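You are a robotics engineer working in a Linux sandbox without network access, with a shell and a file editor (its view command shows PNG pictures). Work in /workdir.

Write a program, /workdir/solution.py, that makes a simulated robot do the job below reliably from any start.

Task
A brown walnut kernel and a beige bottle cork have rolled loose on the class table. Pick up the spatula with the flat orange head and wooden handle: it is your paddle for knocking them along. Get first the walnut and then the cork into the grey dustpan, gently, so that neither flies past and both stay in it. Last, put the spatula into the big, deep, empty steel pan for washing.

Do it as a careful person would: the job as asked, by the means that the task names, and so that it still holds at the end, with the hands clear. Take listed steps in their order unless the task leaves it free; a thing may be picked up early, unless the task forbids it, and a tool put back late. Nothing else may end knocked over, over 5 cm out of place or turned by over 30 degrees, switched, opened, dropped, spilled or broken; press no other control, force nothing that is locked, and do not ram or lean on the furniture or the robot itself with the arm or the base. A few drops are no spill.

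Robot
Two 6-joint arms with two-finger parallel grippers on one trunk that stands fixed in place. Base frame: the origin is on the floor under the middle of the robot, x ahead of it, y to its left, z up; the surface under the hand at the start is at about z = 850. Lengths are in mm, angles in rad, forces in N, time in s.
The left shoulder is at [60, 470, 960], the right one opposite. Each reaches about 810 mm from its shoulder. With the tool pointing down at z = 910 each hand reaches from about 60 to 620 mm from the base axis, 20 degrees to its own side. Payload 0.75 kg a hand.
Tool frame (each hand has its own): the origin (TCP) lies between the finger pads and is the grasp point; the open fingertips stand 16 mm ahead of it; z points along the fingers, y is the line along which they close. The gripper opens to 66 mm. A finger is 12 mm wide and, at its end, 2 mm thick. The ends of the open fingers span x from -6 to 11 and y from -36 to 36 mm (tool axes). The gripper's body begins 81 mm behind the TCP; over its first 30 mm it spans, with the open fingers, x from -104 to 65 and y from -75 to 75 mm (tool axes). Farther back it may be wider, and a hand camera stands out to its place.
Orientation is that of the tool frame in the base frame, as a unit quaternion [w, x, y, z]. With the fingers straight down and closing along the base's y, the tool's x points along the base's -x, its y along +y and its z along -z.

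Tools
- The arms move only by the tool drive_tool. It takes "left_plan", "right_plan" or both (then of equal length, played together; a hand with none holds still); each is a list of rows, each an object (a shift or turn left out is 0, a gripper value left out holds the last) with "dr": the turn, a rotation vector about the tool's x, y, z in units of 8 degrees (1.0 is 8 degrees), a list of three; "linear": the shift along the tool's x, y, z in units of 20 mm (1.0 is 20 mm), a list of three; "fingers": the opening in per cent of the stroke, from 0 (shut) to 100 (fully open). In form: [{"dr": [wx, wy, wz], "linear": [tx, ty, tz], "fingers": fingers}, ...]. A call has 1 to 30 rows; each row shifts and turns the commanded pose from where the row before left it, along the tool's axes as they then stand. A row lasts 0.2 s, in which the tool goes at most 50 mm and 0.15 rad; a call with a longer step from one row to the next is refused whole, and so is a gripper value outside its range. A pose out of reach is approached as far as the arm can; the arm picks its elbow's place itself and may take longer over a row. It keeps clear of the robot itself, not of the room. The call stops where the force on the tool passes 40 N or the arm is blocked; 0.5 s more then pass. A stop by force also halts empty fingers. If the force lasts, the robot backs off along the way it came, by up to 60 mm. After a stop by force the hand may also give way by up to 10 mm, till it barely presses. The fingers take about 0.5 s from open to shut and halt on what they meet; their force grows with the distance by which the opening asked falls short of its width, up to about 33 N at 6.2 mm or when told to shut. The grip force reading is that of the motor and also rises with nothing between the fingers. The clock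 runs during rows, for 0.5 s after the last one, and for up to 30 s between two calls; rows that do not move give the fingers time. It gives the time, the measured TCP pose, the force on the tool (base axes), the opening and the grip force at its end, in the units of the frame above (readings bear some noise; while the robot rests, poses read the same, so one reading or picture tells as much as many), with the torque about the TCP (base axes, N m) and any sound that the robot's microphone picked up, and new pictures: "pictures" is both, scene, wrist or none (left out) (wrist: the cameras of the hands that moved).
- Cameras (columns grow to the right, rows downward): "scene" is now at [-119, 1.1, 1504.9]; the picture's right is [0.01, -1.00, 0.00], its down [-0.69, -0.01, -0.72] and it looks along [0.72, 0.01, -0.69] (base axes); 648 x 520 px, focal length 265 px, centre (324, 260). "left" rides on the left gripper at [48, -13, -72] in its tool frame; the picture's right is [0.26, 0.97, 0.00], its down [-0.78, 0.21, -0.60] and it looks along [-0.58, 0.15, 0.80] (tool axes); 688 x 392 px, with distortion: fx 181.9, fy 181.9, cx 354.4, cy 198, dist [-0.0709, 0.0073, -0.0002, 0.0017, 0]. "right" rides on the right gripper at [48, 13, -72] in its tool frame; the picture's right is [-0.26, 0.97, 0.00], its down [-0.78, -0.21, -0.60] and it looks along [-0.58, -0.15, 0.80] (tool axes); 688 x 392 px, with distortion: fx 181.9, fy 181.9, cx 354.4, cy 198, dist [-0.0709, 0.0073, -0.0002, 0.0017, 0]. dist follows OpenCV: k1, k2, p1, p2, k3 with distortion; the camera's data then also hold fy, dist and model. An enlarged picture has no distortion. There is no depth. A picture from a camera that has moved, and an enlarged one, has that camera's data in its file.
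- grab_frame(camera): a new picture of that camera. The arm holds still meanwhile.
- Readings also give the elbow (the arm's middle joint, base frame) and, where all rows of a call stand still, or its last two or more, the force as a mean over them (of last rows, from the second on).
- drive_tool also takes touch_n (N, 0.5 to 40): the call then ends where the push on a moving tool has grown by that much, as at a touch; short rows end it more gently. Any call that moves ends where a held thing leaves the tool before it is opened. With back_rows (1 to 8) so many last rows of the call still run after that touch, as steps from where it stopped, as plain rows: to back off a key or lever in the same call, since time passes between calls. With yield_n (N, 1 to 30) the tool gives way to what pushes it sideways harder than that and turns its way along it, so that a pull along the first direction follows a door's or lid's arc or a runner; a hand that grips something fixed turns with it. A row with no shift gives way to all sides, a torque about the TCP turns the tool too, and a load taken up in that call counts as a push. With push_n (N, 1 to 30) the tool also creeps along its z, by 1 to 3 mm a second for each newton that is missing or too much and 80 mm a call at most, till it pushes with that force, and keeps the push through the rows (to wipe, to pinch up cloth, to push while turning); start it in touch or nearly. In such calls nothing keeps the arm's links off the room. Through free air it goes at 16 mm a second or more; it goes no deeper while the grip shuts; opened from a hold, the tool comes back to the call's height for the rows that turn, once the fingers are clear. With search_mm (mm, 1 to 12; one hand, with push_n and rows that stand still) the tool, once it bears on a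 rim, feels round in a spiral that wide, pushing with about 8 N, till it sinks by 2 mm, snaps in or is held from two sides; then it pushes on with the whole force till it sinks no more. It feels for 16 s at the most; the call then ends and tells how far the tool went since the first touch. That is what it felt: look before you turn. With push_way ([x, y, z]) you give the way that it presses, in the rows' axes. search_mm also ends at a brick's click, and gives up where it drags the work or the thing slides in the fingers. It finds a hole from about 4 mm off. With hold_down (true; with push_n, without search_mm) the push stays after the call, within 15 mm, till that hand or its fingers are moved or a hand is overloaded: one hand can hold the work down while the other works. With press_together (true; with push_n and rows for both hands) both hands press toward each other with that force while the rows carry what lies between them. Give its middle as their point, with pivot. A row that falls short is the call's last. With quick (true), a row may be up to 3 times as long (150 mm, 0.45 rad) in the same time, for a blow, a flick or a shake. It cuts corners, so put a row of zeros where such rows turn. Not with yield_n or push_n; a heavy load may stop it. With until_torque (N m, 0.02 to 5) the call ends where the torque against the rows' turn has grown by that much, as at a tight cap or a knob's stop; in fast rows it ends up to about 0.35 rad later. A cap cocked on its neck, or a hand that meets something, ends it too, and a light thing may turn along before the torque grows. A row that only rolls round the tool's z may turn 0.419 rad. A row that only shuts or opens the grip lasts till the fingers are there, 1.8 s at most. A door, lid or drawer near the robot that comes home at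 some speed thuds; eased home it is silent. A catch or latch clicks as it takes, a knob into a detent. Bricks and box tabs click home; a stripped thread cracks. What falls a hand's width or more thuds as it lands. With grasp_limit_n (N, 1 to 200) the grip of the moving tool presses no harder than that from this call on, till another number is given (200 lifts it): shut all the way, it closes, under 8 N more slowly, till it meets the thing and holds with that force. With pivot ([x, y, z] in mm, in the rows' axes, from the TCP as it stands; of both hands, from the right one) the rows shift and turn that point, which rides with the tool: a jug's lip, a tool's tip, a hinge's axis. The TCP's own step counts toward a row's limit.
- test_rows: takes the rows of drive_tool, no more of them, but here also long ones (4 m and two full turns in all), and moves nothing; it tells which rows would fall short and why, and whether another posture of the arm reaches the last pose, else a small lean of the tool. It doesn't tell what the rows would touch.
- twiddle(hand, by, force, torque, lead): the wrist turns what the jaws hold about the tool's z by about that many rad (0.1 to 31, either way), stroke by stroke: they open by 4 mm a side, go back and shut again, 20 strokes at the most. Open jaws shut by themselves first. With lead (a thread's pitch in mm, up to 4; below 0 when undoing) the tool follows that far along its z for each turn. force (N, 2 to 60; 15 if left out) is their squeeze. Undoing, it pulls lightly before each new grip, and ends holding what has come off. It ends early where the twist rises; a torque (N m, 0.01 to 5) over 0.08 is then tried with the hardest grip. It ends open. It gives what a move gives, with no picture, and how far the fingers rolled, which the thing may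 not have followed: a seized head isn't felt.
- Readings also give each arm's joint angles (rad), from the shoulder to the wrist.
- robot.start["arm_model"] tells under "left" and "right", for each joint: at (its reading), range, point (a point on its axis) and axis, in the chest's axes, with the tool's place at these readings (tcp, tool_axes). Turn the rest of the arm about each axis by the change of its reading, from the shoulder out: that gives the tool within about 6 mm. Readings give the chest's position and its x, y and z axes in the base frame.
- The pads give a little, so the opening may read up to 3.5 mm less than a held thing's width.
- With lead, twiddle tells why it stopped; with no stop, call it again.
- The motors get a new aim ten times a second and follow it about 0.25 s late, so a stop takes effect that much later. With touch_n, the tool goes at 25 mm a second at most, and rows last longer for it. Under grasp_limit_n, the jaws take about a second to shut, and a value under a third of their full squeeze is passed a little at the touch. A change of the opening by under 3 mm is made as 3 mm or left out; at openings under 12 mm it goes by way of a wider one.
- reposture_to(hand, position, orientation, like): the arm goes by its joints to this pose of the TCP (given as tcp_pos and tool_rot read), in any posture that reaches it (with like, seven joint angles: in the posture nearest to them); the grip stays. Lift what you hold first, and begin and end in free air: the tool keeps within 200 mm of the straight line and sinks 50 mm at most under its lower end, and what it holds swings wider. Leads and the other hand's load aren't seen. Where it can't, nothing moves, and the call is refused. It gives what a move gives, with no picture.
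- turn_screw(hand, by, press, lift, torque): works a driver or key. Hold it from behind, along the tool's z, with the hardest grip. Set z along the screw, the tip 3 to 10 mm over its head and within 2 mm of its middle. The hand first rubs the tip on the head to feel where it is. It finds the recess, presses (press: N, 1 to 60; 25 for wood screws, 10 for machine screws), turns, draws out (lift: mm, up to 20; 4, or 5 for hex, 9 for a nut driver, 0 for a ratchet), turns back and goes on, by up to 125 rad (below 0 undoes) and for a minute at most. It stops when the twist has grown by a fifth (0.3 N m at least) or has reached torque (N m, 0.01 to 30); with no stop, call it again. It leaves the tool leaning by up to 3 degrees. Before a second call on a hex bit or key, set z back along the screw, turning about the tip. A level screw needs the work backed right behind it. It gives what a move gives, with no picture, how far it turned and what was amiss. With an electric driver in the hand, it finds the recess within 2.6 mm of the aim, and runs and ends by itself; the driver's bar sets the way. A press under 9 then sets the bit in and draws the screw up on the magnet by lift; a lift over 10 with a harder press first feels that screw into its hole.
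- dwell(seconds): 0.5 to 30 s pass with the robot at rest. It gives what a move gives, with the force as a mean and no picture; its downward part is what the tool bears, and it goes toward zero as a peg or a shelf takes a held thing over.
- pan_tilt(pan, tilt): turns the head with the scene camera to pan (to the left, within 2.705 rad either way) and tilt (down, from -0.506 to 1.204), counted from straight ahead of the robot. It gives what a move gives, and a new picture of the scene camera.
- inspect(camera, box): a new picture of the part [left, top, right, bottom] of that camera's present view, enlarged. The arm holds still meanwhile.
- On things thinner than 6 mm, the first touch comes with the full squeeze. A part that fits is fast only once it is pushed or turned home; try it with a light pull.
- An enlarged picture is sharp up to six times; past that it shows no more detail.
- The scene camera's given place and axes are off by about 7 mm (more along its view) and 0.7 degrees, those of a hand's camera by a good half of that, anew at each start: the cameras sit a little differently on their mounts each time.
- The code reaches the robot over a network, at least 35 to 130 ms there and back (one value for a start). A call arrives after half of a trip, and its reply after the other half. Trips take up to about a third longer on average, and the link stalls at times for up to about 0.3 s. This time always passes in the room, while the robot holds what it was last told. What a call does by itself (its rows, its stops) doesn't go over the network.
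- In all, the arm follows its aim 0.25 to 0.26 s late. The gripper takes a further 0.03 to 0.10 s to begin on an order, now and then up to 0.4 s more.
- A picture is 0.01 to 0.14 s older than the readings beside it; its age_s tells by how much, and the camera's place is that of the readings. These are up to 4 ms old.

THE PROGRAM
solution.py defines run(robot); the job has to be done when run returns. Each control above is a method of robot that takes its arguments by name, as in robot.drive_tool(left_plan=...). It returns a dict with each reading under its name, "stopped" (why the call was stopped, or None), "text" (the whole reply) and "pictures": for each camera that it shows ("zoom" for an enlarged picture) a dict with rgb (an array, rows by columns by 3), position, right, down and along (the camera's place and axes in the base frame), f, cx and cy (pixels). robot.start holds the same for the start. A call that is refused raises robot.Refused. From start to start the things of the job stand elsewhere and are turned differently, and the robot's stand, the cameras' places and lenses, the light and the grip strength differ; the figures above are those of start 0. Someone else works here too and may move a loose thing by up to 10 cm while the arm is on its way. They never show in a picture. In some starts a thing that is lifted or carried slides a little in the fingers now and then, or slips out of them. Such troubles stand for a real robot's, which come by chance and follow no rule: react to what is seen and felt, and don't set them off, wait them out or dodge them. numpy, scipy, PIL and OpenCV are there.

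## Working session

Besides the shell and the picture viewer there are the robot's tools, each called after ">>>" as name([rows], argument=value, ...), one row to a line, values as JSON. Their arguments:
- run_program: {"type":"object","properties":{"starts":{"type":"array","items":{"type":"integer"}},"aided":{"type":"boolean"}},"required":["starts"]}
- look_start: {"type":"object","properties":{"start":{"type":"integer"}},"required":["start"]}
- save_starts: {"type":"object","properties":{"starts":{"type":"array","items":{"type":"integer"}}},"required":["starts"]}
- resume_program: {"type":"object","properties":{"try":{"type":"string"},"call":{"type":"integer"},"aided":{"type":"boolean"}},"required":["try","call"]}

Start 0 reads:
clock: 0.0
left_tcp_pos: [274.8, 94.9, 1136.3]
left_tool_rot: [-0.002, 0.001, 1.0, 0.006]
left_contact_force: [0.8, 0.1, -0.5]
left_wrist_torque: [-0.01, 0.01, 0.01]
left_finger_gap: 66.0
left_grip_force: 0.2
left_joint angles: [1.052, 0.342, 0.0, 0.84, -0.002, 1.97, 1.049]
left_elbow: [138.0, 334.0, 1222.9]
right_tcp_pos: [311.5, -169.5, 1136.4]
right_tool_rot: [-0.003, 0.0, 1.0, -0.004]
right_contact_force: [0.4, -0.5, 0.4]
right_wrist_torque: [-0.03, 0.0, -0.02]
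right_finger_gap: 66.0
right_grip_force: 0.1
right_joint angles: [0.874, 0.164, 0.0, 1.101, 0.0, 1.887, 0.874]
right_elbow: [129.0, -387.0, 1246.1]
chest position: [-0.1, -0.0, 960.0]
chest axes: [[1.0, 0.0, 0.0], [0.0, 1.0, 0.0], [0.0, 0.0, 1.0]]
head pan, tilt: [0.012, 0.768]
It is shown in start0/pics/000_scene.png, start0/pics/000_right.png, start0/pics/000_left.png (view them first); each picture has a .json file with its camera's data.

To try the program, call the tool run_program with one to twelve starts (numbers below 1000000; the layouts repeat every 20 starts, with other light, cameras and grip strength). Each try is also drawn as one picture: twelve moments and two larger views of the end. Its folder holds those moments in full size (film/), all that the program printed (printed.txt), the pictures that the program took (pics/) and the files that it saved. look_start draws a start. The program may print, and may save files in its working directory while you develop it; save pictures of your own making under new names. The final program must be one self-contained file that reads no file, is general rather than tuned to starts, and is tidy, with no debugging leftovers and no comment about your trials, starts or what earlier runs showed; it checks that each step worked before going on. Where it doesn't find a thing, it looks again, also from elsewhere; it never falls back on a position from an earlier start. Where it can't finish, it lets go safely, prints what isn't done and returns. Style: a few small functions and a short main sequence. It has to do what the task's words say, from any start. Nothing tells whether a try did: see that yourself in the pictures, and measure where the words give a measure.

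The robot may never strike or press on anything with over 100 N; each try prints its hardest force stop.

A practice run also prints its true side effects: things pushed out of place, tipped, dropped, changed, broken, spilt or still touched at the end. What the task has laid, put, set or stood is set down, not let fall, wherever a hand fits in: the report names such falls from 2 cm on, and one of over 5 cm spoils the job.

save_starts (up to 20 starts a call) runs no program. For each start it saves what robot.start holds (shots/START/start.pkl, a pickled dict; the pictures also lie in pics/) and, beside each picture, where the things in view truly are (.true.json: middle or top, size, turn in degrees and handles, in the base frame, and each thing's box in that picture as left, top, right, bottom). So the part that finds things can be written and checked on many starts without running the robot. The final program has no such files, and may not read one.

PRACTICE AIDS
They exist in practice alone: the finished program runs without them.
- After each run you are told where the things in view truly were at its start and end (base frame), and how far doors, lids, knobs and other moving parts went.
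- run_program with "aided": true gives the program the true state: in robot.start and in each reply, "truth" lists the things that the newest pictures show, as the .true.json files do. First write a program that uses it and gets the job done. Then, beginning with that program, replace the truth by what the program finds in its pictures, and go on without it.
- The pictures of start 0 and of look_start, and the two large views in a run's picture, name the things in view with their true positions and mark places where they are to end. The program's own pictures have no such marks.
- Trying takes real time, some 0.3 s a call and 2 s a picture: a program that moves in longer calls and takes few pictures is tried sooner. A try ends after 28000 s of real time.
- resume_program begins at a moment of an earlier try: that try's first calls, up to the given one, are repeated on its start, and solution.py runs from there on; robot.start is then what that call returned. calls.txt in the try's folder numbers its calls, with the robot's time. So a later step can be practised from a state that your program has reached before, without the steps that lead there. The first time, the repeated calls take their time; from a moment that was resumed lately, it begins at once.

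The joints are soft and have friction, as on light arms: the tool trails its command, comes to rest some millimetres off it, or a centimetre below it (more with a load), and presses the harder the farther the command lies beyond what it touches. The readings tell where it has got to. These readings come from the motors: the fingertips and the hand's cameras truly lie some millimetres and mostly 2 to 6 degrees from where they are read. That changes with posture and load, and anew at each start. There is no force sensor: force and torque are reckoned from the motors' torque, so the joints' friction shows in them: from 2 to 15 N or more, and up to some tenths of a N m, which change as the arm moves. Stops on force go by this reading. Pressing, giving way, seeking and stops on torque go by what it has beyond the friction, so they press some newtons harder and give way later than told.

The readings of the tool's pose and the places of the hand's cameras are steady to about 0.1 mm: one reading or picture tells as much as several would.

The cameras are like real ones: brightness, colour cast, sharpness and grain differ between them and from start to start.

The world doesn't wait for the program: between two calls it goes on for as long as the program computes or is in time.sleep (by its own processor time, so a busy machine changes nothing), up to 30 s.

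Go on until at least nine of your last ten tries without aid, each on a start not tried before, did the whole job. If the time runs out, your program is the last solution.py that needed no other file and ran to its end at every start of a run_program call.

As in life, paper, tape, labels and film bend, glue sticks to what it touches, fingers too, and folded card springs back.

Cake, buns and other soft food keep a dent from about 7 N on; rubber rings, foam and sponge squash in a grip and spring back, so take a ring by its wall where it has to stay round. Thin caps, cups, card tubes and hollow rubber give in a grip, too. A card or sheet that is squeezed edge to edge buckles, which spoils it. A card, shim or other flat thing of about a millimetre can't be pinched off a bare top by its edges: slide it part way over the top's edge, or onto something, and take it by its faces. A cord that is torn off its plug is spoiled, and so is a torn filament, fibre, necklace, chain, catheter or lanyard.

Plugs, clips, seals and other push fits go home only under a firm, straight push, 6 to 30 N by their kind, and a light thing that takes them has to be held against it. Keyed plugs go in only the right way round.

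```bash
cd /workdir; ls -laR . | head -50; cat start0/pics/*.json; nproc; free -g; python3 -V; pip list 2>/dev/null | head -60
```

```text
.:
total 16
drwxr-xr-x  4 agent agent 4096 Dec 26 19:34 .
drwxr-xr-x 22 root  root  4096 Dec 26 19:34 ..
drwxr-xr-x  2 agent agent 4096 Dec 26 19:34 pics
drwxr-xr-x  3 agent agent 4096 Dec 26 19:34 start0

./pics:
total 8
drwxr-xr-x 2 agent agent 4096 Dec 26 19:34 .
drwxr-xr-x 4 agent agent 4096 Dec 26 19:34 ..

./start0:
total 12
drwxr-xr-x 3 agent agent 4096 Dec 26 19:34 .
drwxr-xr-x 4 agent agent 4096 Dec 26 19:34 ..
drwxr-xr-x 2 agent agent 4096 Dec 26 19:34 pics

./start0/pics:
total 1252
drwxr-xr-x 2 agent agent   4096 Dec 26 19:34 .
drwxr-xr-x 3 agent agent   4096 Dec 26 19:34 ..
-rw-r--r-- 1 agent agent    273 Jan  1  1970 000_left.json
-rw-r--r-- 1 agent agent 413274 Jan  1  1970 000_left.png
-rw-r--r-- 1 agent agent    277 Jan  1  1970 000_right.json
-rw-r--r-- 1 agent agent 349045 Jan  1  1970 000_right.png
-rw-r--r-- 1 agent agent    195 Jan  1  1970 000_scene.json
-rw-r--r-- 1 agent agent 492733 Jan  1  1970 000_scene.png
{"position": [226.0, 81.2, 1209.5], "right": [-0.2535, 0.9673, 0.0111], "down": [0.7782, 0.1971, 0.5962], "along": [0.5746, 0.1597, -0.8028], "f": 181.9, "cx": 354.4, "cy": 198.0, "fy": 181.9, "dist": [-0.0709, 0.0073, -0.0002, 0.0017, 0], "model": "radial", "age_s": 0.04}{"position": [263.8, -155.6, 1209.3], "right": [0.2567, 0.9664, -0.0104], "down": [0.7784, -0.2004, 0.5949], "along": [0.5728, -0.1608, -0.8038], "f": 181.9, "cx": 354.4, "cy": 198.0, "fy": 181.9, "dist": [-0.0709, 0.0073, -0.0002, 0.0017, 0], "model": "radial", "age_s": 0.05}{"position": [-119.0, 1.1, 1504.9], "right": [0.0128, -0.9999, 0.0], "down": [-0.6941, -0.0089, -0.7198], "along": [0.7198, 0.0092, -0.6941], "f": 264.9, "cx": 324.0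, "cy": 260.0, "age_s": 0.026}2
               total        used        free      shared  buff/cache   available
Mem:               3           0           3           0           0           3
Swap:              0           0           0
Python 3.13.15
```

View /workdir/start0/pics/000_scene.png

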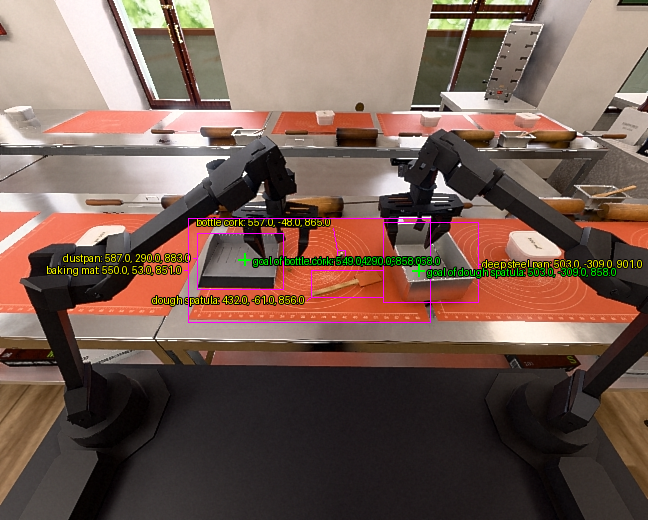

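View /workdir/start0/pics/000_right.png

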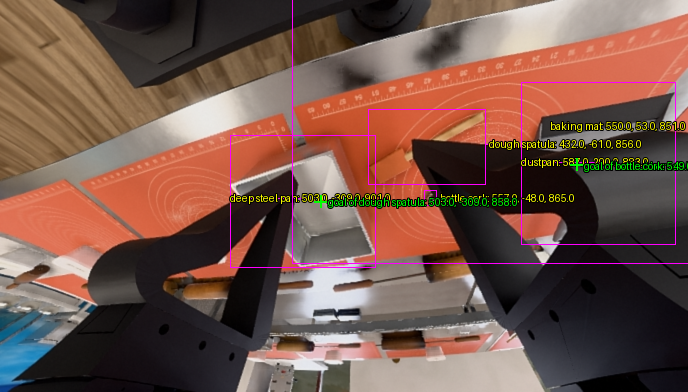

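View /workdir/start0/pics/000_left.png

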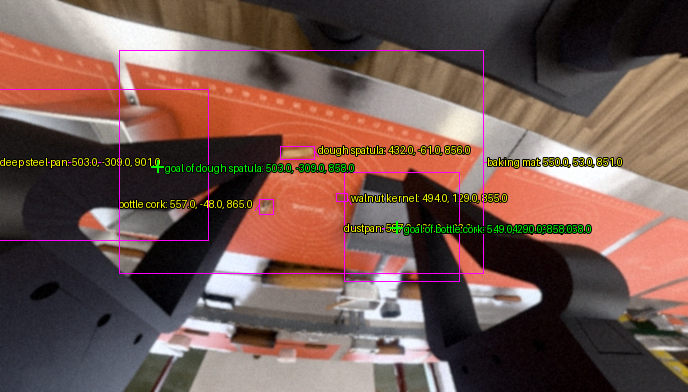

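>>> save_starts(starts=[0,1,2,3,4,5,6,7,8,9,10,11,12,13,14,15,16,17,18,19])

```text
shots/0: start.pkl, pics/000_scene.true.json, pics/000_right.true.json, pics/000_left.true.json
shots/1: start.pkl, pics/000_scene.true.json, pics/000_right.true.json, pics/000_left.true.json
shots/2: start.pkl, pics/000_scene.true.json, pics/000_right.true.json, pics/000_left.true.json
shots/3: start.pkl, pics/000_scene.true.json, pics/000_right.true.json, pics/000_left.true.json
shots/4: start.pkl, pics/000_scene.true.json, pics/000_right.true.json, pics/000_left.true.json
shots/5: start.pkl, pics/000_scene.true.json, pics/000_right.true.json, pics/000_left.true.json
shots/6: start.pkl, pics/000_scene.true.json, pics/000_right.true.json, pics/000_left.true.json
shots/7: start.pkl, pics/000_scene.true.json, pics/000_right.true.json, pics/000_left.true.json
shots/8: start.pkl, pics/000_scene.true.json, pics/000_right.true.json, pics/000_left.true.json
shots/9: start.pkl, pics/000_scene.true.json, pics/000_right.true.json, pics/000_left.true.json
shots/10: start.pkl, pics/000_scene.true.json, pics/000_right.true.json, pics/000_left.true.json
shots/11: start.pkl, pics/000_scene.true.json, pics/000_right.true.json, pics/000_left.true.json
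shots/12: start.pkl, pics/000_scene.true.json, pics/000_right.true.json, pics/000_left.true.json
shots/13: start.pkl, pics/000_scene.true.json, pics/000_right.true.json, pics/000_left.true.json
shots/14: start.pkl, pics/000_scene.true.json, pics/000_right.true.json, pics/000_left.true.json
shots/15: start.pkl, pics/000_scene.true.json, pics/000_right.true.json, pics/000_left.true.json
shots/16: start.pkl, pics/000_scene.true.json, pics/000_right.true.json, pics/000_left.true.json
shots/17: start.pkl, pics/000_scene.true.json, pics/000_right.true.json, pics/000_left.true.json
shots/18: start.pkl, pics/000_scene.true.json, pics/000_right.true.json, pics/000_left.true.json
shots/19: start.pkl, pics/000_scene.true.json, pics/000_right.true.json, pics/000_left.true.json
```

```bash
cd /workdir; ls -R shots/0; cat shots/0/pics/*.true.json; echo; python3 -c "
import pickle
d=pickle.load(open('shots/0/start.pkl','rb'))
for k,v in d.items():
    if k=='pictures':
        for c,p in v.items(): print(c,{a:(b if a!='rgb' else b.shape) for a,b in p.items()})
    else: print(k,':',v)
"; python3 -c "
import numpy, scipy, cv2, PIL; print(numpy.__version__, scipy.__version__, cv2.__version__, PIL.__version__)
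try:
    import matplotlib; print(matplotlib.__version__)
except Exception as e: print(e)
"
```

```text
shots/0:
pics
start.pkl

shots/0/pics:
000_left.json
000_left.png
000_left.true.json
000_right.json
000_right.png
000_right.true.json
000_scene.json
000_scene.png
000_scene.true.json
{"time_s": 0.0, "things": [{"name": "dough spatula", "centre": [432.0, -61.0, 856.0], "size": [235.0, 52.0, 9.0], "yaw": -69.0, "tilt": 0, "foot_top_z": [851.0, 860.0], "box": [280, 146, 314, 159]}, {"name": "walnut kernel", "centre": [494.0, 129.0, 855.0], "size": [30.0, 22.0, 14.0], "yaw": 57.0, "tilt": 23, "foot_top_z": [842.0, 869.0], "box": [336, 193, 347, 201]}, {"name": "dustpan", "centre": [587.0, 290.0, 883.0], "size": [343.0, 245.0, 64.0], "yaw": 180.0, "tilt": 0, "foot_top_z": [851.0, 915.0], "handles": [[706.0, 289.0, 900.0]], "box": [344, 172, 459, 281]}, {"name": "bottle cork", "centre": [557.0, -48.0, 865.0], "size": [26.0, 26.0, 30.0], "yaw": 115.0, "tilt": 0, "foot_top_z": [850.0, 880.0], "box": [259, 199, 273, 214]}, {"name": "deep steel pan", "centre": [503.0, -309.0, 901.0], "size": [259.0, 194.0, 100.0], "yaw": 5.0, "tilt": 0, "foot_top_z": [851.0, 951.0], "box": [-4, 89, 208, 240]}, {"name": "baking mat", "centre": [550.0, 53.0, 851.0], "corners": [[300.0, -292.0, 851.0], [799.0, -292.0, 851.0], [800.0, 398.0, 851.0], [300.0, 398.0, 851.0]], "top_z": 851.0, "own_corners": [[300.0, 398.0, 851.0], [300.0, -292.0, 851.0], [799.0, -292.0, 851.0], [800.0, 398.0, 851.0]], "lies_open": 1.0, "box": [119, 50, 483, 273]}]}{"time_s": 0.0, "things": [{"name": "dough spatula", "centre": [432.0, -61.0, 856.0], "size": [235.0, 52.0, 9.0], "yaw": -69.0, "tilt": 0, "foot_top_z": [851.0, 860.0], "box": [368, 109, 485, 184]}, {"name": "walnut kernel", "centre": [494.0, 129.0, 855.0], "size":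 [30.0, 22.0, 14.0], "yaw": 57.0, "tilt": 23, "foot_top_z": [842.0, 869.0]}, {"name": "dustpan", "centre": [587.0, 290.0, 883.0], "size": [343.0, 245.0, 64.0], "yaw": 180.0, "tilt": 0, "foot_top_z": [851.0, 915.0], "handles": [[706.0, 289.0, 900.0]], "box": [521, 82, 675, 244]}, {"name": "bottle cork", "centre": [557.0, -48.0, 865.0], "size": [26.0, 26.0, 30.0], "yaw": 115.0, "tilt": 0, "foot_top_z": [850.0, 880.0], "box": [424, 190, 436, 205]}, {"name": "deep steel pan", "centre": [503.0, -309.0, 901.0], "size": [259.0, 194.0, 100.0], "yaw": 5.0, "tilt": 0, "foot_top_z": [851.0, 951.0], "box": [230, 135, 375, 267]}, {"name": "baking mat", "centre": [550.0, 53.0, 851.0], "corners": [[300.0, -292.0, 851.0], [799.0, -292.0, 851.0], [800.0, 398.0, 851.0], [300.0, 398.0, 851.0]], "top_z": 851.0, "own_corners": [[300.0, 398.0, 851.0], [300.0, -292.0, 851.0], [799.0, -292.0, 851.0], [800.0, 398.0, 851.0]], "lies_open": 1.0, "box": [292, -9, 737, 263]}]}{"time_s": 0.0, "things": [{"name": "dough spatula", "centre": [432.0, -61.0, 856.0], "size": [235.0, 52.0, 9.0], "yaw": -69.0, "tilt": 0, "foot_top_z": [851.0, 860.0], "box": [311, 270, 383, 297]}, {"name": "walnut kernel", "centre": [494.0, 129.0, 855.0], "size": [30.0, 22.0, 14.0], "yaw": 57.0, "tilt": 23, "foot_top_z": [842.0, 869.0]}, {"name": "dustpan", "centre": [587.0, 290.0, 883.0], "size": [343.0, 245.0, 64.0], "yaw": 180.0, "tilt": 0, "foot_top_z": [851.0, 915.0], "handles": [[706.0, 289.0, 900.0]], "box": [197, 233, 283, 289]}, {"name": "bottle cork", "centre": [557.0, -48.0, 865.0], "size": [26.0, 26.0, 30.0], "yaw": 115.0, "tilt": 0, "foot_top_z": [850.0, 880.0], "box": [337, 250, 345, 261]}, {"name": "deep steel pan", "centre": [503.0, -309.0, 901.0], "size": [259.0, 194.0, 100.0], "yaw": 5.0, "tilt": 0, "foot_top_z":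 [851.0, 951.0], "box": [383, 222, 478, 302]}, {"name": "baking mat", "centre": [550.0, 53.0, 851.0], "corners": [[300.0, -292.0, 851.0], [799.0, -292.0, 851.0], [800.0, 398.0, 851.0], [300.0, 398.0, 851.0]], "top_z": 851.0, "own_corners": [[300.0, 398.0, 851.0], [300.0, -292.0, 851.0], [799.0, -292.0, 851.0], [800.0, 398.0, 851.0]], "lies_open": 1.0, "box": [188, 218, 430, 322]}]}
stopped : None
text : clock: 0.0
left_tcp_pos: [274.8, 94.9, 1136.3]
left_tool_rot: [-0.002, 0.001, 1.0, 0.006]
left_contact_force: [0.8, 0.1, -0.5]
left_wrist_torque: [-0.01, 0.01, 0.01]
left_finger_gap: 66.0
left_grip_force: 0.2
left_joint angles: [1.052, 0.342, 0.0, 0.84, -0.002, 1.97, 1.049]
left_elbow: [138.0, 334.0, 1222.9]
right_tcp_pos: [311.5, -169.5, 1136.4]
right_tool_rot: [-0.003, 0.0, 1.0, -0.004]
right_contact_force: [0.4, -0.5, 0.4]
right_wrist_torque: [-0.03, 0.0, -0.02]
right_finger_gap: 66.0
right_grip_force: 0.1
right_joint angles: [0.874, 0.164, 0.0, 1.101, 0.0, 1.887, 0.874]
right_elbow: [129.0, -387.0, 1246.1]
chest position: [-0.1, -0.0, 960.0]
chest axes: [[1.0, 0.0, 0.0], [0.0, 1.0, 0.0], [0.0, 0.0, 1.0]]
head pan, tilt: [0.012, 0.768]
clock : 0.0
left_tcp_pos : [274.8, 94.9, 1136.3]
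left_tool_rot : [-0.002, 0.001, 1.0, 0.006]
left_contact_force : [0.8, 0.1, -0.5]
left_wrist_torque : [-0.01, 0.01, 0.01]
left_finger_gap : 66.0
left_grip_force : 0.2
left_joint angles : [1.052, 0.342, 0.0, 0.84, -0.002, 1.97, 1.049]
left_elbow : [138.0, 334.0, 1222.9]
right_tcp_pos : [311.5, -169.5, 1136.4]
right_tool_rot : [-0.003, 0.0, 1.0, -0.004]
right_contact_force : [0.4, -0.5, 0.4]
right_wrist_torque : [-0.03, 0.0, -0.02]
right_finger_gap : 66.0
right_grip_force : 0.1
right_joint angles : [0.874, 0.164, 0.0, 1.101, 0.0, 1.887, 0.874]
right_elbow : [129.0, -387.0, 1246.1]
chest position : [-0.1, -0.0, 960.0]
chest axes : [[1.0, 0.0, 0.0], [0.0, 1.0, 0.0], [0.0, 0.0, 1.0]]
head pan, tilt : [0.012, 0.768]
scene {'position': array([-1.1900e+02,  1.1000e+00,  1.5049e+03]), 'right': array([ 0.0128, -0.9999,  0.    ]), 'down': array([-0.6941, -0.0089, -0.7198]), 'along': array([ 0.7198,  0.0092, -0.6941]), 'f': 264.9, 'cx': 324.0, 'cy': 260.0, 'age_s': 0.026, 'rgb': (520, 648, 3)}
right {'position': array([ 263.8, -155.6, 1209.3]), 'right': array([ 0.2567,  0.9664, -0.0104]), 'down': array([ 0.7784, -0.2004,  0.5949]), 'along': array([ 0.5728, -0.1608, -0.8038]), 'f': 181.9, 'cx': 354.4, 'cy': 198.0, 'fy': 181.9, 'dist': array([-0.0709,  0.0073, -0.0002,  0.0017,  0.    ]), 'model': 'radial', 'age_s': 0.05, 'rgb': (392, 688, 3)}
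left {'position': array([ 226. ,   81.2, 1209.5]), 'right': array([-0.2535,  0.9673,  0.0111]), 'down': array([0.7782, 0.1971, 0.5962]), 'along': array([ 0.5746,  0.1597, -0.8028]), 'f': 181.9, 'cx': 354.4, 'cy': 198.0, 'fy': 181.9, 'dist': array([-0.0709,  0.0073, -0.0002,  0.0017,  0.    ]), 'model': 'radial', 'age_s': 0.04, 'rgb': (392, 688, 3)}
arm_model : {'left': {'at': [1.05191, 0.34296, 0.0, 0.83968, -0.00209, 1.971, 1.04807], 'range': [[-3.05433, 3.05433], [-1.81514, 1.22173], [0.0, 0.0], [0.03491, 3.10669], [-3.05433, 3.05433], [-1.8326, 2.19911], [-3.05433, 3.05433]], 'point': [[60.0, 470.0, -48.1], [60.0, 470.0, 0.0], [60.0, 470.0, 0.0], [137.8, 333.7, 262.5], [229.6, 173.0, 338.2], [275.5, 92.6, 376.1], [275.1, 93.8, 271.3]], 'axis': [[0.0, 0.0, -1.0], [0.8684, 0.4959, 0.0], [0.0, 0.0, 0.0], [0.8684, 0.4959, 0.0], [-0.459, 0.8038, -0.3785], [0.868, 0.4966, 0.002], [0.0043, -0.0115, 0.9999]], 'slides': [False, False, False, False, False, False, False], 'tcp': [274.8, 94.9, 176.3], 'tool_axes': [[-1.0, 0.0022, 0.0035], [0.0022, 0.9999, 0.0115], [-0.0035, 0.0115, -0.9999]]}, 'right': {'at': [0.87493, 0.16476, 0.0, 1.1006, -0.00087, 1.8867, 0.87441], 'range': [[-3.05433, 3.05433], [-1.81514, 1.22173], [0.0, 0.0], [0.03491, 3.10669], [-3.05433, 3.05433], [-1.8326, 2.19911], [-3.05433, 3.05433]], 'point': [[60.0, -470.0, -48.0], [60.0, -470.0, 0.0], [60.0, -470.0, 0.0], [129.2, -387.1, 286.2], [251.5, -240.7, 346.3], [312.6, -167.5, 376.3], [312.0, -168.4, 271.6]], 'axis': [[0.0, 0.0, 1.0], [-0.7676, 0.641, 0.0], [0.0, 0.0, 0.0], [-0.7676, 0.641, 0.0], [0.6113, 0.7321, 0.3006], [-0.7674, 0.6412, -0.0008], [-0.0062, -0.0087, -0.9999]], 'slides': [False, False, False, False, False, False, False], 'tcp': [311.4, -169.3, 176.6], 'tool_axes': [[-1.0, 0.0005, 0.0054], [0.0004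, 1.0, -0.0087], [-0.0054, -0.0087, -0.9999]]}}
2.3.5 1.16.1 4.12.0 12.3.0
No module named 'matplotlib'
```

```bash
cd /workdir; cat > tools_truth.py <<'E'
import json,glob,pickle
def truth(s):
    T={}
    for c in ('scene','left','right'):
        for t in json.load(open(f'shots/{s}/pics/000_{c}.true.json'))['things']:
            T.setdefault(t['name'],t)
    return T
if __name__=='__main__':
  for s in range(20):
    T=truth(s)
    d=pickle.load(open(f'shots/{s}/start.pkl','rb'))
    print(s,'L',d['left_tcp_pos'],'R',d['right_tcp_pos'],d['head pan, tilt'],d['pictures']['scene']['position'],d['pictures']['scene']['f'], d['chest position'])
    for n,t in T.items():
        print('   ',n,t.get('centre'),t.get('size'),t.get('yaw'),t.get('tilt'),t.get('foot_top_z'),t.get('handles',''),t.get('corners',''))
E
python3 tools_truth.py
```

```text
0 L [274.8, 94.9, 1136.3] R [311.5, -169.5, 1136.4] [0.012, 0.768] [-1.1900e+02  1.1000e+00  1.5049e+03] 264.9 [-0.1, -0.0, 960.0]
    dough spatula [432.0, -61.0, 856.0] [235.0, 52.0, 9.0] -69.0 0 [851.0, 860.0]  
    walnut kernel [494.0, 129.0, 855.0] [30.0, 22.0, 14.0] 57.0 23 [842.0, 869.0]  
    dustpan [587.0, 290.0, 883.0] [343.0, 245.0, 64.0] 180.0 0 [851.0, 915.0] [[706.0, 289.0, 900.0]] 
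    bottle cork [557.0, -48.0, 865.0] [26.0, 26.0, 30.0] 115.0 0 [850.0, 880.0]  
    deep steel pan [503.0, -309.0, 901.0] [259.0, 194.0, 100.0] 5.0 0 [851.0, 951.0]  
    baking mat [550.0, 53.0, 851.0] None None None None  [[300.0, -292.0, 851.0], [799.0, -292.0, 851.0], [800.0, 398.0, 851.0], [300.0, 398.0, 851.0]]
1 L [295.4, 195.7, 1137.2] R [281.9, -68.6, 1135.3] [-0.066, 0.73] [-117.3   -5.9 1508.2] 297.7 [-0.0, 0.1, 960.0]
    dough spatula [341.0, -27.0, 856.0] [235.0, 52.0, 9.0] -175.0 0 [851.0, 860.0]  
    walnut kernel [359.0, 110.0, 855.0] [30.0, 22.0, 14.0] -174.0 23 [842.0, 869.0]  
    dustpan [537.0, 290.0, 883.0] [343.0, 245.0, 64.0] 180.0 0 [851.0, 915.0] [[656.0, 290.0, 900.0]] 
    bottle cork [450.0, 80.0, 865.0] [26.0, 26.0, 30.0] -180.0 0 [850.0, 880.0]  
    deep steel pan [500.0, -250.0, 901.0] [259.0, 194.0, 100.0] -90.0 0 [851.0, 951.0]  
    baking mat [500.0, 53.0, 851.0] None None None None  [[250.0, -292.0, 851.0], [750.0, -292.0, 851.0], [750.0, 398.0, 851.0], [250.0, 398.0, 851.0]]
2 L [265.2, 118.4, 1136.1] R [281.0, -73.9, 1135.6] [-0.003, 0.974] [-1.3110e+02 -2.0000e-01  1.4879e+03] 269.0 [-0.2, 0.0, 959.9]
    dough spatula [298.0, -166.0, 856.0] [235.0, 52.0, 9.0] 93.0 0 [851.0, 860.0]  
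    walnut kernel [412.0, 136.0, 855.0] [30.0, 22.0, 14.0] -169.0 24 [841.0, 869.0]  
    dustpan [537.0, 290.0, 883.0] [343.0, 245.0, 64.0] 180.0 0 [851.0, 915.0] [[656.0, 290.0, 900.0]] 
    bottle cork [482.0, 121.0, 865.0] [26.0, 26.0, 30.0] -91.0 0 [850.0, 880.0]  
    deep steel pan [565.0, -309.0, 901.0] [259.0, 194.0, 100.0] -79.0 0 [851.0, 951.0]  
    baking mat [500.0, 53.0, 851.0] None None None None  [[250.0, -292.0, 851.0], [749.0, -290.0, 851.0], [750.0, 398.0, 851.0], [250.0, 398.0, 851.0]]
3 L [283.1, 66.4, 1134.9] R [261.6, -124.3, 1136.6] [-0.211, 0.782] [-121.6  -18.2 1503.6] 283.9 [-0.0, 0.0, 959.9]
    dough spatula [302.0, -183.0, 856.0] [235.0, 52.0, 9.0] -96.0 2 [850.0, 862.0]  
    walnut kernel [339.0, 77.0, 856.0] [30.0, 22.0, 14.0] 165.0 20 [843.0, 868.0]  
    dustpan [588.0, 190.0, 883.0] [343.0, 245.0, 64.0] 180.0 0 [851.0, 915.0] [[706.0, 190.0, 900.0]] 
    bottle cork [456.0, 5.0, 865.0] [26.0, 26.0, 30.0] 75.0 0 [850.0, 880.0]  
    deep steel pan [522.0, -263.0, 901.0] [259.0, 194.0, 100.0] -157.0 0 [851.0, 951.0]  
    baking mat [550.0, -47.0, 851.0] None None None None  [[300.0, -392.0, 851.0], [800.0, -392.0, 851.0], [800.0, 297.0, 851.0], [300.0, 298.0, 851.0]]
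4 L [312.4, 168.1, 1136.2] R [277.3, -84.4, 1135.8] [-0.019, 0.789] [-120.1   -1.6 1502.9] 322.9 [-0.0, 0.3, 960.0]
    dough spatula [391.0, -19.0, 856.0] [235.0, 52.0, 9.0] -19.0 0 [851.0, 860.0]  
    walnut kernel [422.0, 98.0, 856.0] [30.0, 22.0, 14.0] 61.0 18 [843.0, 868.0]  
    dustpan [588.0, 340.0, 883.0] [343.0, 245.0, 64.0] 180.0 0 [851.0, 915.0] [[706.0, 340.0, 900.0]] 
    bottle cork [474.0, 116.0, 865.0] [26.0, 26.0, 30.0] -144.0 0 [850.0, 880.0]  
    deep steel pan [598.0, -255.0, 901.0] [259.0, 194.0, 100.0] 108.0 0 [851.0, 951.0]  
    baking mat [550.0, 103.0, 851.0] None None None None  [[300.0, -242.0, 851.0], [800.0, -242.0, 851.0], [800.0, 448.0, 851.0], [300.0, 448.0, 851.0]]
5 L [276.3, 90.3, 1136.0] R [266.0, -115.8, 1136.6] [-0.072, 0.817] [-121.8   -6.1 1500.6] 315.1 [0.0, -0.1, 960.0]
    dough spatula [406.0, -46.0, 856.0] [235.0, 52.0, 9.0] 0.0 0 [851.0, 860.0]  
    walnut kernel [417.0, 34.0, 855.0] [30.0, 22.0, 14.0] 156.0 23 [842.0, 869.0]  
    dustpan [607.0, 274.0, 883.0] [343.0, 245.0, 64.0] -1.0 0 [851.0, 915.0] [[489.0, 277.0, 900.0]] 
    bottle cork [529.0, 40.0, 865.0] [26.0, 26.0, 30.0] 131.0 0 [850.0, 880.0]  
    deep steel pan [648.0, -330.0, 901.0] [259.0, 194.0, 100.0] -167.0 0 [851.0, 951.0]  
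    baking mat [600.0, 53.0, 851.0] None None None None  [[350.0, -292.0, 851.0], [850.0, -292.0, 851.0], [850.0, 398.0, 851.0], [350.0, 398.0, 851.0]]
6 L [281.6, 215.7, 1158.9] R [278.4, -82.4, 1136.2] [0.066, 0.813] [-121.6    5.7 1500.8] 318.7 [0.0, -0.2, 960.1]
    dough spatula [301.0, -16.0, 856.0] [235.0, 52.0, 9.0] -112.0 0 [851.0, 861.0]  
    walnut kernel [371.0, 174.0, 856.0] [30.0, 22.0, 14.0] -38.0 18 [843.0, 868.0]  
    dustpan [502.0, 366.0, 883.0] [343.0, 245.0, 64.0] 176.0 0 [851.0, 915.0] [[620.0, 357.0, 900.0]] 
    bottle cork [531.0, 161.0, 865.0] [26.0, 26.0, 30.0] -114.0 0 [850.0, 880.0]  
    deep steel pan [592.0, -244.0, 901.0] [259.0, 194.0, 100.0] -83.0 0 [851.0, 951.0]  
    baking mat [500.0, 103.0, 851.0] None None None None  [[250.0, -242.0, 851.0], [750.0, -242.0, 851.0], [750.0, 448.0, 851.0], [250.0, 448.0, 851.0]]
7 L [264.4, 119.9, 1136.4] R [275.2, -92.4, 1136.1] [-0.007, 0.833] [-1.2240e+02 -6.0000e-01  1.4992e+03] 289.9 [-0.0, 0.1, 959.9]
    dough spatula [329.0, -95.0, 856.0] [235.0, 52.0, 9.0] -53.0 0 [851.0, 860.0]  
    walnut kernel [453.0, 108.0, 856.0] [30.0, 22.0, 14.0] 132.0 19 [843.0, 868.0]  
    dustpan [453.0, 290.0, 883.0] [343.0, 245.0, 64.0] 172.0 0 [851.0, 915.0] [[571.0, 272.0, 900.0]] 
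    bottle cork [606.0, 75.0, 865.0] [26.0, 26.0, 30.0] 85.0 0 [850.0, 880.0]  
    deep steel pan [588.0, -302.0, 901.0] [259.0, 194.0, 100.0] 124.0 0 [851.0, 951.0]  
    baking mat [550.0, 53.0, 851.0] None None None None  [[300.0, -292.0, 851.0], [800.0, -292.0, 851.0], [800.0, 398.0, 851.0], [300.0, 398.0, 851.0]]
8 L [297.5, 192.9, 1137.3] R [281.2, -72.7, 1135.3] [0.131, 0.644] [-114.3   12.2 1516.1] 258.5 [0.0, -0.0, 959.9]
    dough spatula [484.0, -30.0, 856.0] [235.0, 52.0, 9.0] 152.0 0 [851.0, 860.0]  
    walnut kernel [567.0, 173.0, 856.0] [30.0, 22.0, 14.0] -123.0 18 [843.0, 868.0]  
    dustpan [533.0, 352.0, 883.0] [343.0, 245.0, 64.0] -1.0 0 [851.0, 915.0] [[414.0, 354.0, 900.0]] 
    bottle cork [558.0, 80.0, 865.0] [26.0, 26.0, 30.0] 28.0 0 [850.0, 880.0]  
    deep steel pan [654.0, -313.0, 901.0] [259.0, 194.0, 100.0] 177.0 0 [851.0, 951.0]  
9 L [258.3, 132.4, 1136.0] R [272.0, -100.7, 1135.8] [0.016, 0.916] [-1.2740e+02  1.3000e+00  1.4924e+03] 302.8 [-0.1, -0.1, 960.0]
    dough spatula [342.0, -80.0, 856.0] [235.0, 52.0, 9.0] -85.0 0 [851.0, 860.0]  
    walnut kernel [338.0, 161.0, 855.0] [30.0, 22.0, 14.0] -19.0 23 [842.0, 869.0]  
    dustpan [547.0, 357.0, 883.0] [343.0, 245.0, 64.0] -179.0 0 [851.0, 915.0] [[666.0, 358.0, 900.0]] 
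    bottle cork [330.0, 75.0, 865.0] [26.0, 26.0, 30.0] 96.0 0 [850.0, 880.0]  
    deep steel pan [523.0, -311.0, 901.0] [259.0, 194.0, 100.0] -97.0 0 [851.0, 951.0]  
    baking mat [500.0, 103.0, 851.0] None None None None  [[250.0, -242.0, 851.0], [750.0, -242.0, 851.0], [750.0, 448.0, 851.0], [250.0, 448.0, 851.0]]
10 L [280.6, 75.4, 1136.0] R [290.9, -202.2, 1173.5] [-0.079, 0.702] [-116.1   -7.1 1510.8] 279.8 [-0.1, -0.2, 960.0]
    dough spatula [326.0, -155.0, 856.0] [235.0, 52.0, 9.0] -82.0 0 [851.0, 860.0]  
    walnut kernel [305.0, 69.0, 856.0] [30.0, 22.0, 14.0] -149.0 19 [843.0, 868.0]  
    dustpan [582.0, 193.0, 883.0] [343.0, 245.0, 64.0] -173.0 0 [851.0, 915.0] [[700.0, 207.0, 900.0]] 
    bottle cork [559.0, -27.0, 865.0] [26.0, 26.0, 30.0] 60.0 0 [850.0, 880.0]  
    deep steel pan [596.0, -445.0, 901.0] [259.0, 194.0, 100.0] -70.0 0 [851.0, 951.0]  
    baking mat [550.0, -47.0, 851.0] None None None None  [[300.0, -392.0, 851.0], [800.0, -392.0, 851.0], [800.0, 298.0, 851.0], [300.0, 298.0, 851.0]]
11 L [283.3, 63.4, 1135.8] R [286.5, -209.4, 1137.5] [-0.049, 0.857] [-124.    -4.1 1497.1] 273.6 [-0.0, -0.1, 960.0]
    dough spatula [394.0, -113.0, 856.0] [235.0, 52.0, 9.0] 3.0 0 [851.0, 860.0]  
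    walnut kernel [319.0, -33.0, 855.0] [30.0, 22.0, 14.0] -95.0 24 [841.0, 869.0]  
    dustpan [588.0, 190.0, 883.0] [343.0, 245.0, 64.0] 180.0 0 [851.0, 915.0] [[706.0, 190.0, 900.0]] 
    bottle cork [456.0, 19.0, 865.0] [26.0, 26.0, 30.0] -80.0 0 [850.0, 880.0]  
    deep steel pan [547.0, -458.0, 901.0] [259.0, 194.0, 100.0] -135.0 0 [851.0, 951.0]  
    baking mat [550.0, -47.0, 851.0] None None None None  [[300.0, -392.0, 851.0], [800.0, -392.0, 851.0], [800.0, 298.0, 851.0], [300.0, 298.0, 851.0]]
12 L [267.1, 113.7, 1136.4] R [264.4, -119.9, 1136.8] [-0.051, 0.852] [-123.7   -4.1 1497.6] 258.9 [-0.0, -0.3, 960.1]
    dough spatula [319.0, -65.0, 856.0] [235.0, 52.0, 9.0] -79.0 0 [851.0, 860.0]  
    walnut kernel [338.0, 184.0, 856.0] [30.0, 22.0, 14.0] -31.0 18 [843.0, 868.0]  
    dustpan [588.0, 290.0, 883.0] [343.0, 245.0, 64.0] 180.0 0 [851.0, 915.0] [[706.0, 289.0, 900.0]] 
    bottle cork [618.0, 87.0, 865.0] [26.0, 26.0, 30.0] -174.0 0 [850.0, 880.0]  
    deep steel pan [627.0, -317.0, 901.0] [259.0, 194.0, 100.0] -66.0 0 [851.0, 951.0]  
    baking mat [550.0, 53.0, 851.0] None None None None  [[300.0, -292.0, 851.0], [800.0, -292.0, 851.0], [800.0, 398.0, 851.0], [300.0, 398.0, 851.0]]
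13 L [275.8, 91.3, 1136.1] R [269.6, -107.3, 1135.7] [-0.136, 0.796] [-121.3  -11.7 1502.3] 317.3 [-0.0, 0.2, 960.0]
    dough spatula [300.0, -92.0, 856.0] [235.0, 52.0, 9.0] 161.0 0 [851.0, 860.0]  
    walnut kernel [352.0, 33.0, 855.0] [30.0, 22.0, 14.0] -2.0 23 [842.0, 869.0]  
    dustpan [492.0, 225.0, 883.0] [343.0, 245.0, 64.0] 8.0 0 [851.0, 915.0] [[375.0, 208.0, 900.0]] 
    bottle cork [399.0, 22.0, 865.0] [26.0, 26.0, 30.0] 64.0 0 [850.0, 880.0]  
    deep steel pan [432.0, -359.0, 901.0] [259.0, 194.0, 100.0] 147.0 0 [851.0, 951.0]  
    baking mat [500.0, 3.0, 851.0] None None None None  [[250.0, -342.0, 851.0], [750.0, -342.0, 851.0], [750.0, 348.0, 851.0], [250.0, 348.0, 851.0]]
14 L [304.8, 180.8, 1136.8] R [267.4, -112.4, 1136.2] [0.021, 0.963] [-130.4    1.6 1488.7] 275.6 [0.1, -0.0, 960.0]
    dough spatula [401.0, -11.0, 856.0] [235.0, 52.0, 9.0] 180.0 0 [851.0, 860.0]  
    walnut kernel [513.0, 133.0, 856.0] [30.0, 22.0, 14.0] 72.0 18 [843.0, 868.0]  
    dustpan [587.0, 290.0, 883.0] [343.0, 245.0, 64.0] 180.0 0 [851.0, 915.0] [[706.0, 289.0, 900.0]] 
    bottle cork [572.0, 26.0, 865.0] [26.0, 26.0, 30.0] -91.0 0 [850.0, 880.0]  
    deep steel pan [519.0, -313.0, 901.0] [259.0, 194.0, 100.0] 178.0 0 [851.0, 951.0]  
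    baking mat [550.0, 53.0, 851.0] None None None None  [[300.0, -292.0, 851.0], [800.0, -292.0, 851.0], [800.0, 398.0, 851.0], [300.0, 398.0, 851.0]]
15 L [283.1, 64.5, 1136.0] R [264.2, -119.0, 1135.7] [0.087, 0.925] [-128.2    6.8 1491.7] 304.3 [0.1, 0.1, 959.9]
    dough spatula [483.0, -144.0, 856.0] [235.0, 52.0, 9.0] -157.0 0 [851.0, 860.0]  
    walnut kernel [447.0, 25.0, 855.0] [30.0, 22.0, 14.0] 140.0 23 [842.0, 869.0]  
    dustpan [574.0, 252.0, 883.0] [343.0, 245.0, 64.0] 174.0 0 [851.0, 915.0] [[692.0, 240.0, 900.0]] 
    bottle cork [578.0, 17.0, 865.0] [26.0, 26.0, 30.0] -60.0 0 [850.0, 880.0]  
    deep steel pan [647.0, -416.0, 901.0] [259.0, 194.0, 100.0] 84.0 0 [851.0, 951.0]  
    baking mat [600.0, 3.0, 851.0] None None None None  [[350.0, -342.0, 851.0], [850.0, -342.0, 851.0], [850.0, 348.0, 851.0], [350.0, 348.0, 851.0]]
16 L [279.7, 78.6, 1136.0] R [256.3, -135.9, 1137.0] [-0.052, 0.836] [-122.8   -4.3 1498.9] 298.0 [-0.0, 0.1, 959.8]
    dough spatula [314.0, -100.0, 856.0] [235.0, 52.0, 9.0] -80.0 0 [851.0, 860.0]  
    walnut kernel [311.0, 60.0, 855.0] [30.0, 22.0, 14.0] -115.0 24 [841.0, 869.0]  
    dustpan [533.0, 252.0, 883.0] [343.0, 245.0, 64.0] 171.0 0 [851.0, 915.0] [[650.0, 234.0, 900.0]] 
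    bottle cork [551.0, 38.0, 866.0] [26.0, 26.0, 30.0] -39.0 0 [851.0, 881.0]  
    deep steel pan [492.0, -340.0, 901.0] [259.0, 194.0, 100.0] -92.0 0 [851.0, 951.0]  
    baking mat [500.0, 3.0, 851.0] None None None None  [[250.0, -342.0, 851.0], [750.0, -342.0, 851.0], [750.0, 348.0, 851.0], [251.0, 346.0, 851.0]]
17 L [274.8, 93.3, 1136.5] R [258.0, -132.6, 1136.8] [-0.061, 0.86] [-124.2   -5.1 1496.9] 309.1 [0.0, -0.1, 959.9]
    dough spatula [315.0, -104.0, 856.0] [235.0, 52.0, 9.0] -96.0 0 [851.0, 860.0]  
    walnut kernel [387.0, 34.0, 856.0] [30.0, 22.0, 14.0] -154.0 18 [843.0, 868.0]  
    dustpan [523.0, 239.0, 883.0] [343.0, 245.0, 64.0] 170.0 0 [851.0, 915.0] [[640.0, 219.0, 900.0]] 
    bottle cork [522.0, 10.0, 865.0] [26.0, 26.0, 30.0] 108.0 0 [850.0, 880.0]  
    deep steel pan [541.0, -367.0, 901.0] [259.0, 194.0, 100.0] -169.0 0 [851.0, 951.0]  
    baking mat [550.0, 3.0, 851.0] None None None None  [[300.0, -342.0, 851.0], [800.0, -342.0, 851.0], [800.0, 348.0, 851.0], [300.0, 348.0, 851.0]]
18 L [310.5, 171.5, 1161.8] R [267.7, -111.4, 1136.1] [-0.002, 0.735] [-1.1750e+02 -2.0000e-01  1.5077e+03] 310.6 [0.1, 0.1, 960.0]
    dough spatula [332.0, -56.0, 856.0] [235.0, 52.0, 9.0] 3.0 0 [851.0, 860.0]  
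    walnut kernel [400.0, 21.0, 856.0] [30.0, 22.0, 14.0] 56.0 27 [841.0, 870.0]  
    dustpan [453.0, 235.0, 883.0] [343.0, 245.0, 64.0] -179.0 0 [851.0, 915.0] [[572.0, 237.0, 900.0]] 
    bottle cork [309.0, 28.0, 865.0] [26.0, 26.0, 30.0] 97.0 0 [850.0, 880.0]  
    deep steel pan [590.0, -210.0, 901.0] [259.0, 194.0, 100.0] -95.0 0 [851.0, 951.0]  
    baking mat [500.0, 3.0, 851.0] None None None None  [[250.0, -342.0, 851.0], [750.0, -342.0, 851.0], [750.0, 348.0, 851.0], [251.0, 347.0, 851.0]]
19 L [278.9, 80.4, 1136.1] R [257.6, -133.4, 1136.9] [-0.194, 0.831] [-123.9  -16.2 1499.3] 287.4 [0.1, -0.1, 959.9]
    dough spatula [441.0, -127.0, 856.0] [235.0, 52.0, 9.0] -175.0 0 [851.0, 860.0]  
    walnut kernel [459.0, 10.0, 855.0] [30.0, 22.0, 14.0] -174.0 23 [842.0, 869.0]  
    dustpan [637.0, 190.0, 883.0] [343.0, 245.0, 64.0] 180.0 0 [851.0, 915.0] [[756.0, 190.0, 900.0]] 
    bottle cork [550.0, -20.0, 865.0] [26.0, 26.0, 30.0] -180.0 0 [850.0, 880.0]  
    deep steel pan [600.0, -350.0, 901.0] [259.0, 194.0, 100.0] -90.0 0 [851.0, 951.0]  
```

```bash
cd /workdir; mkdir -p v; python3 -c "
import pickle,numpy as np,cv2
for k in range(4):
  ims=[]
  for s in range(k*5,k*5+5):
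    d=pickle.load(open(f'shots/{s}/start.pkl','rb'))
    ims.append(cv2.resize(d['pictures']['scene']['rgb'][150:370,120:540],None,fx=2,fy=2,interpolation=cv2.INTER_CUBIC))
  ims.append(ims[0]*0)
  im=np.vstack([np.hstack(ims[i:i+2]) for i in (0,2,4)])
  cv2.imwrite(f'v/sc{k}.png',im[...,::-1])
"
```

```text
(no output)
```

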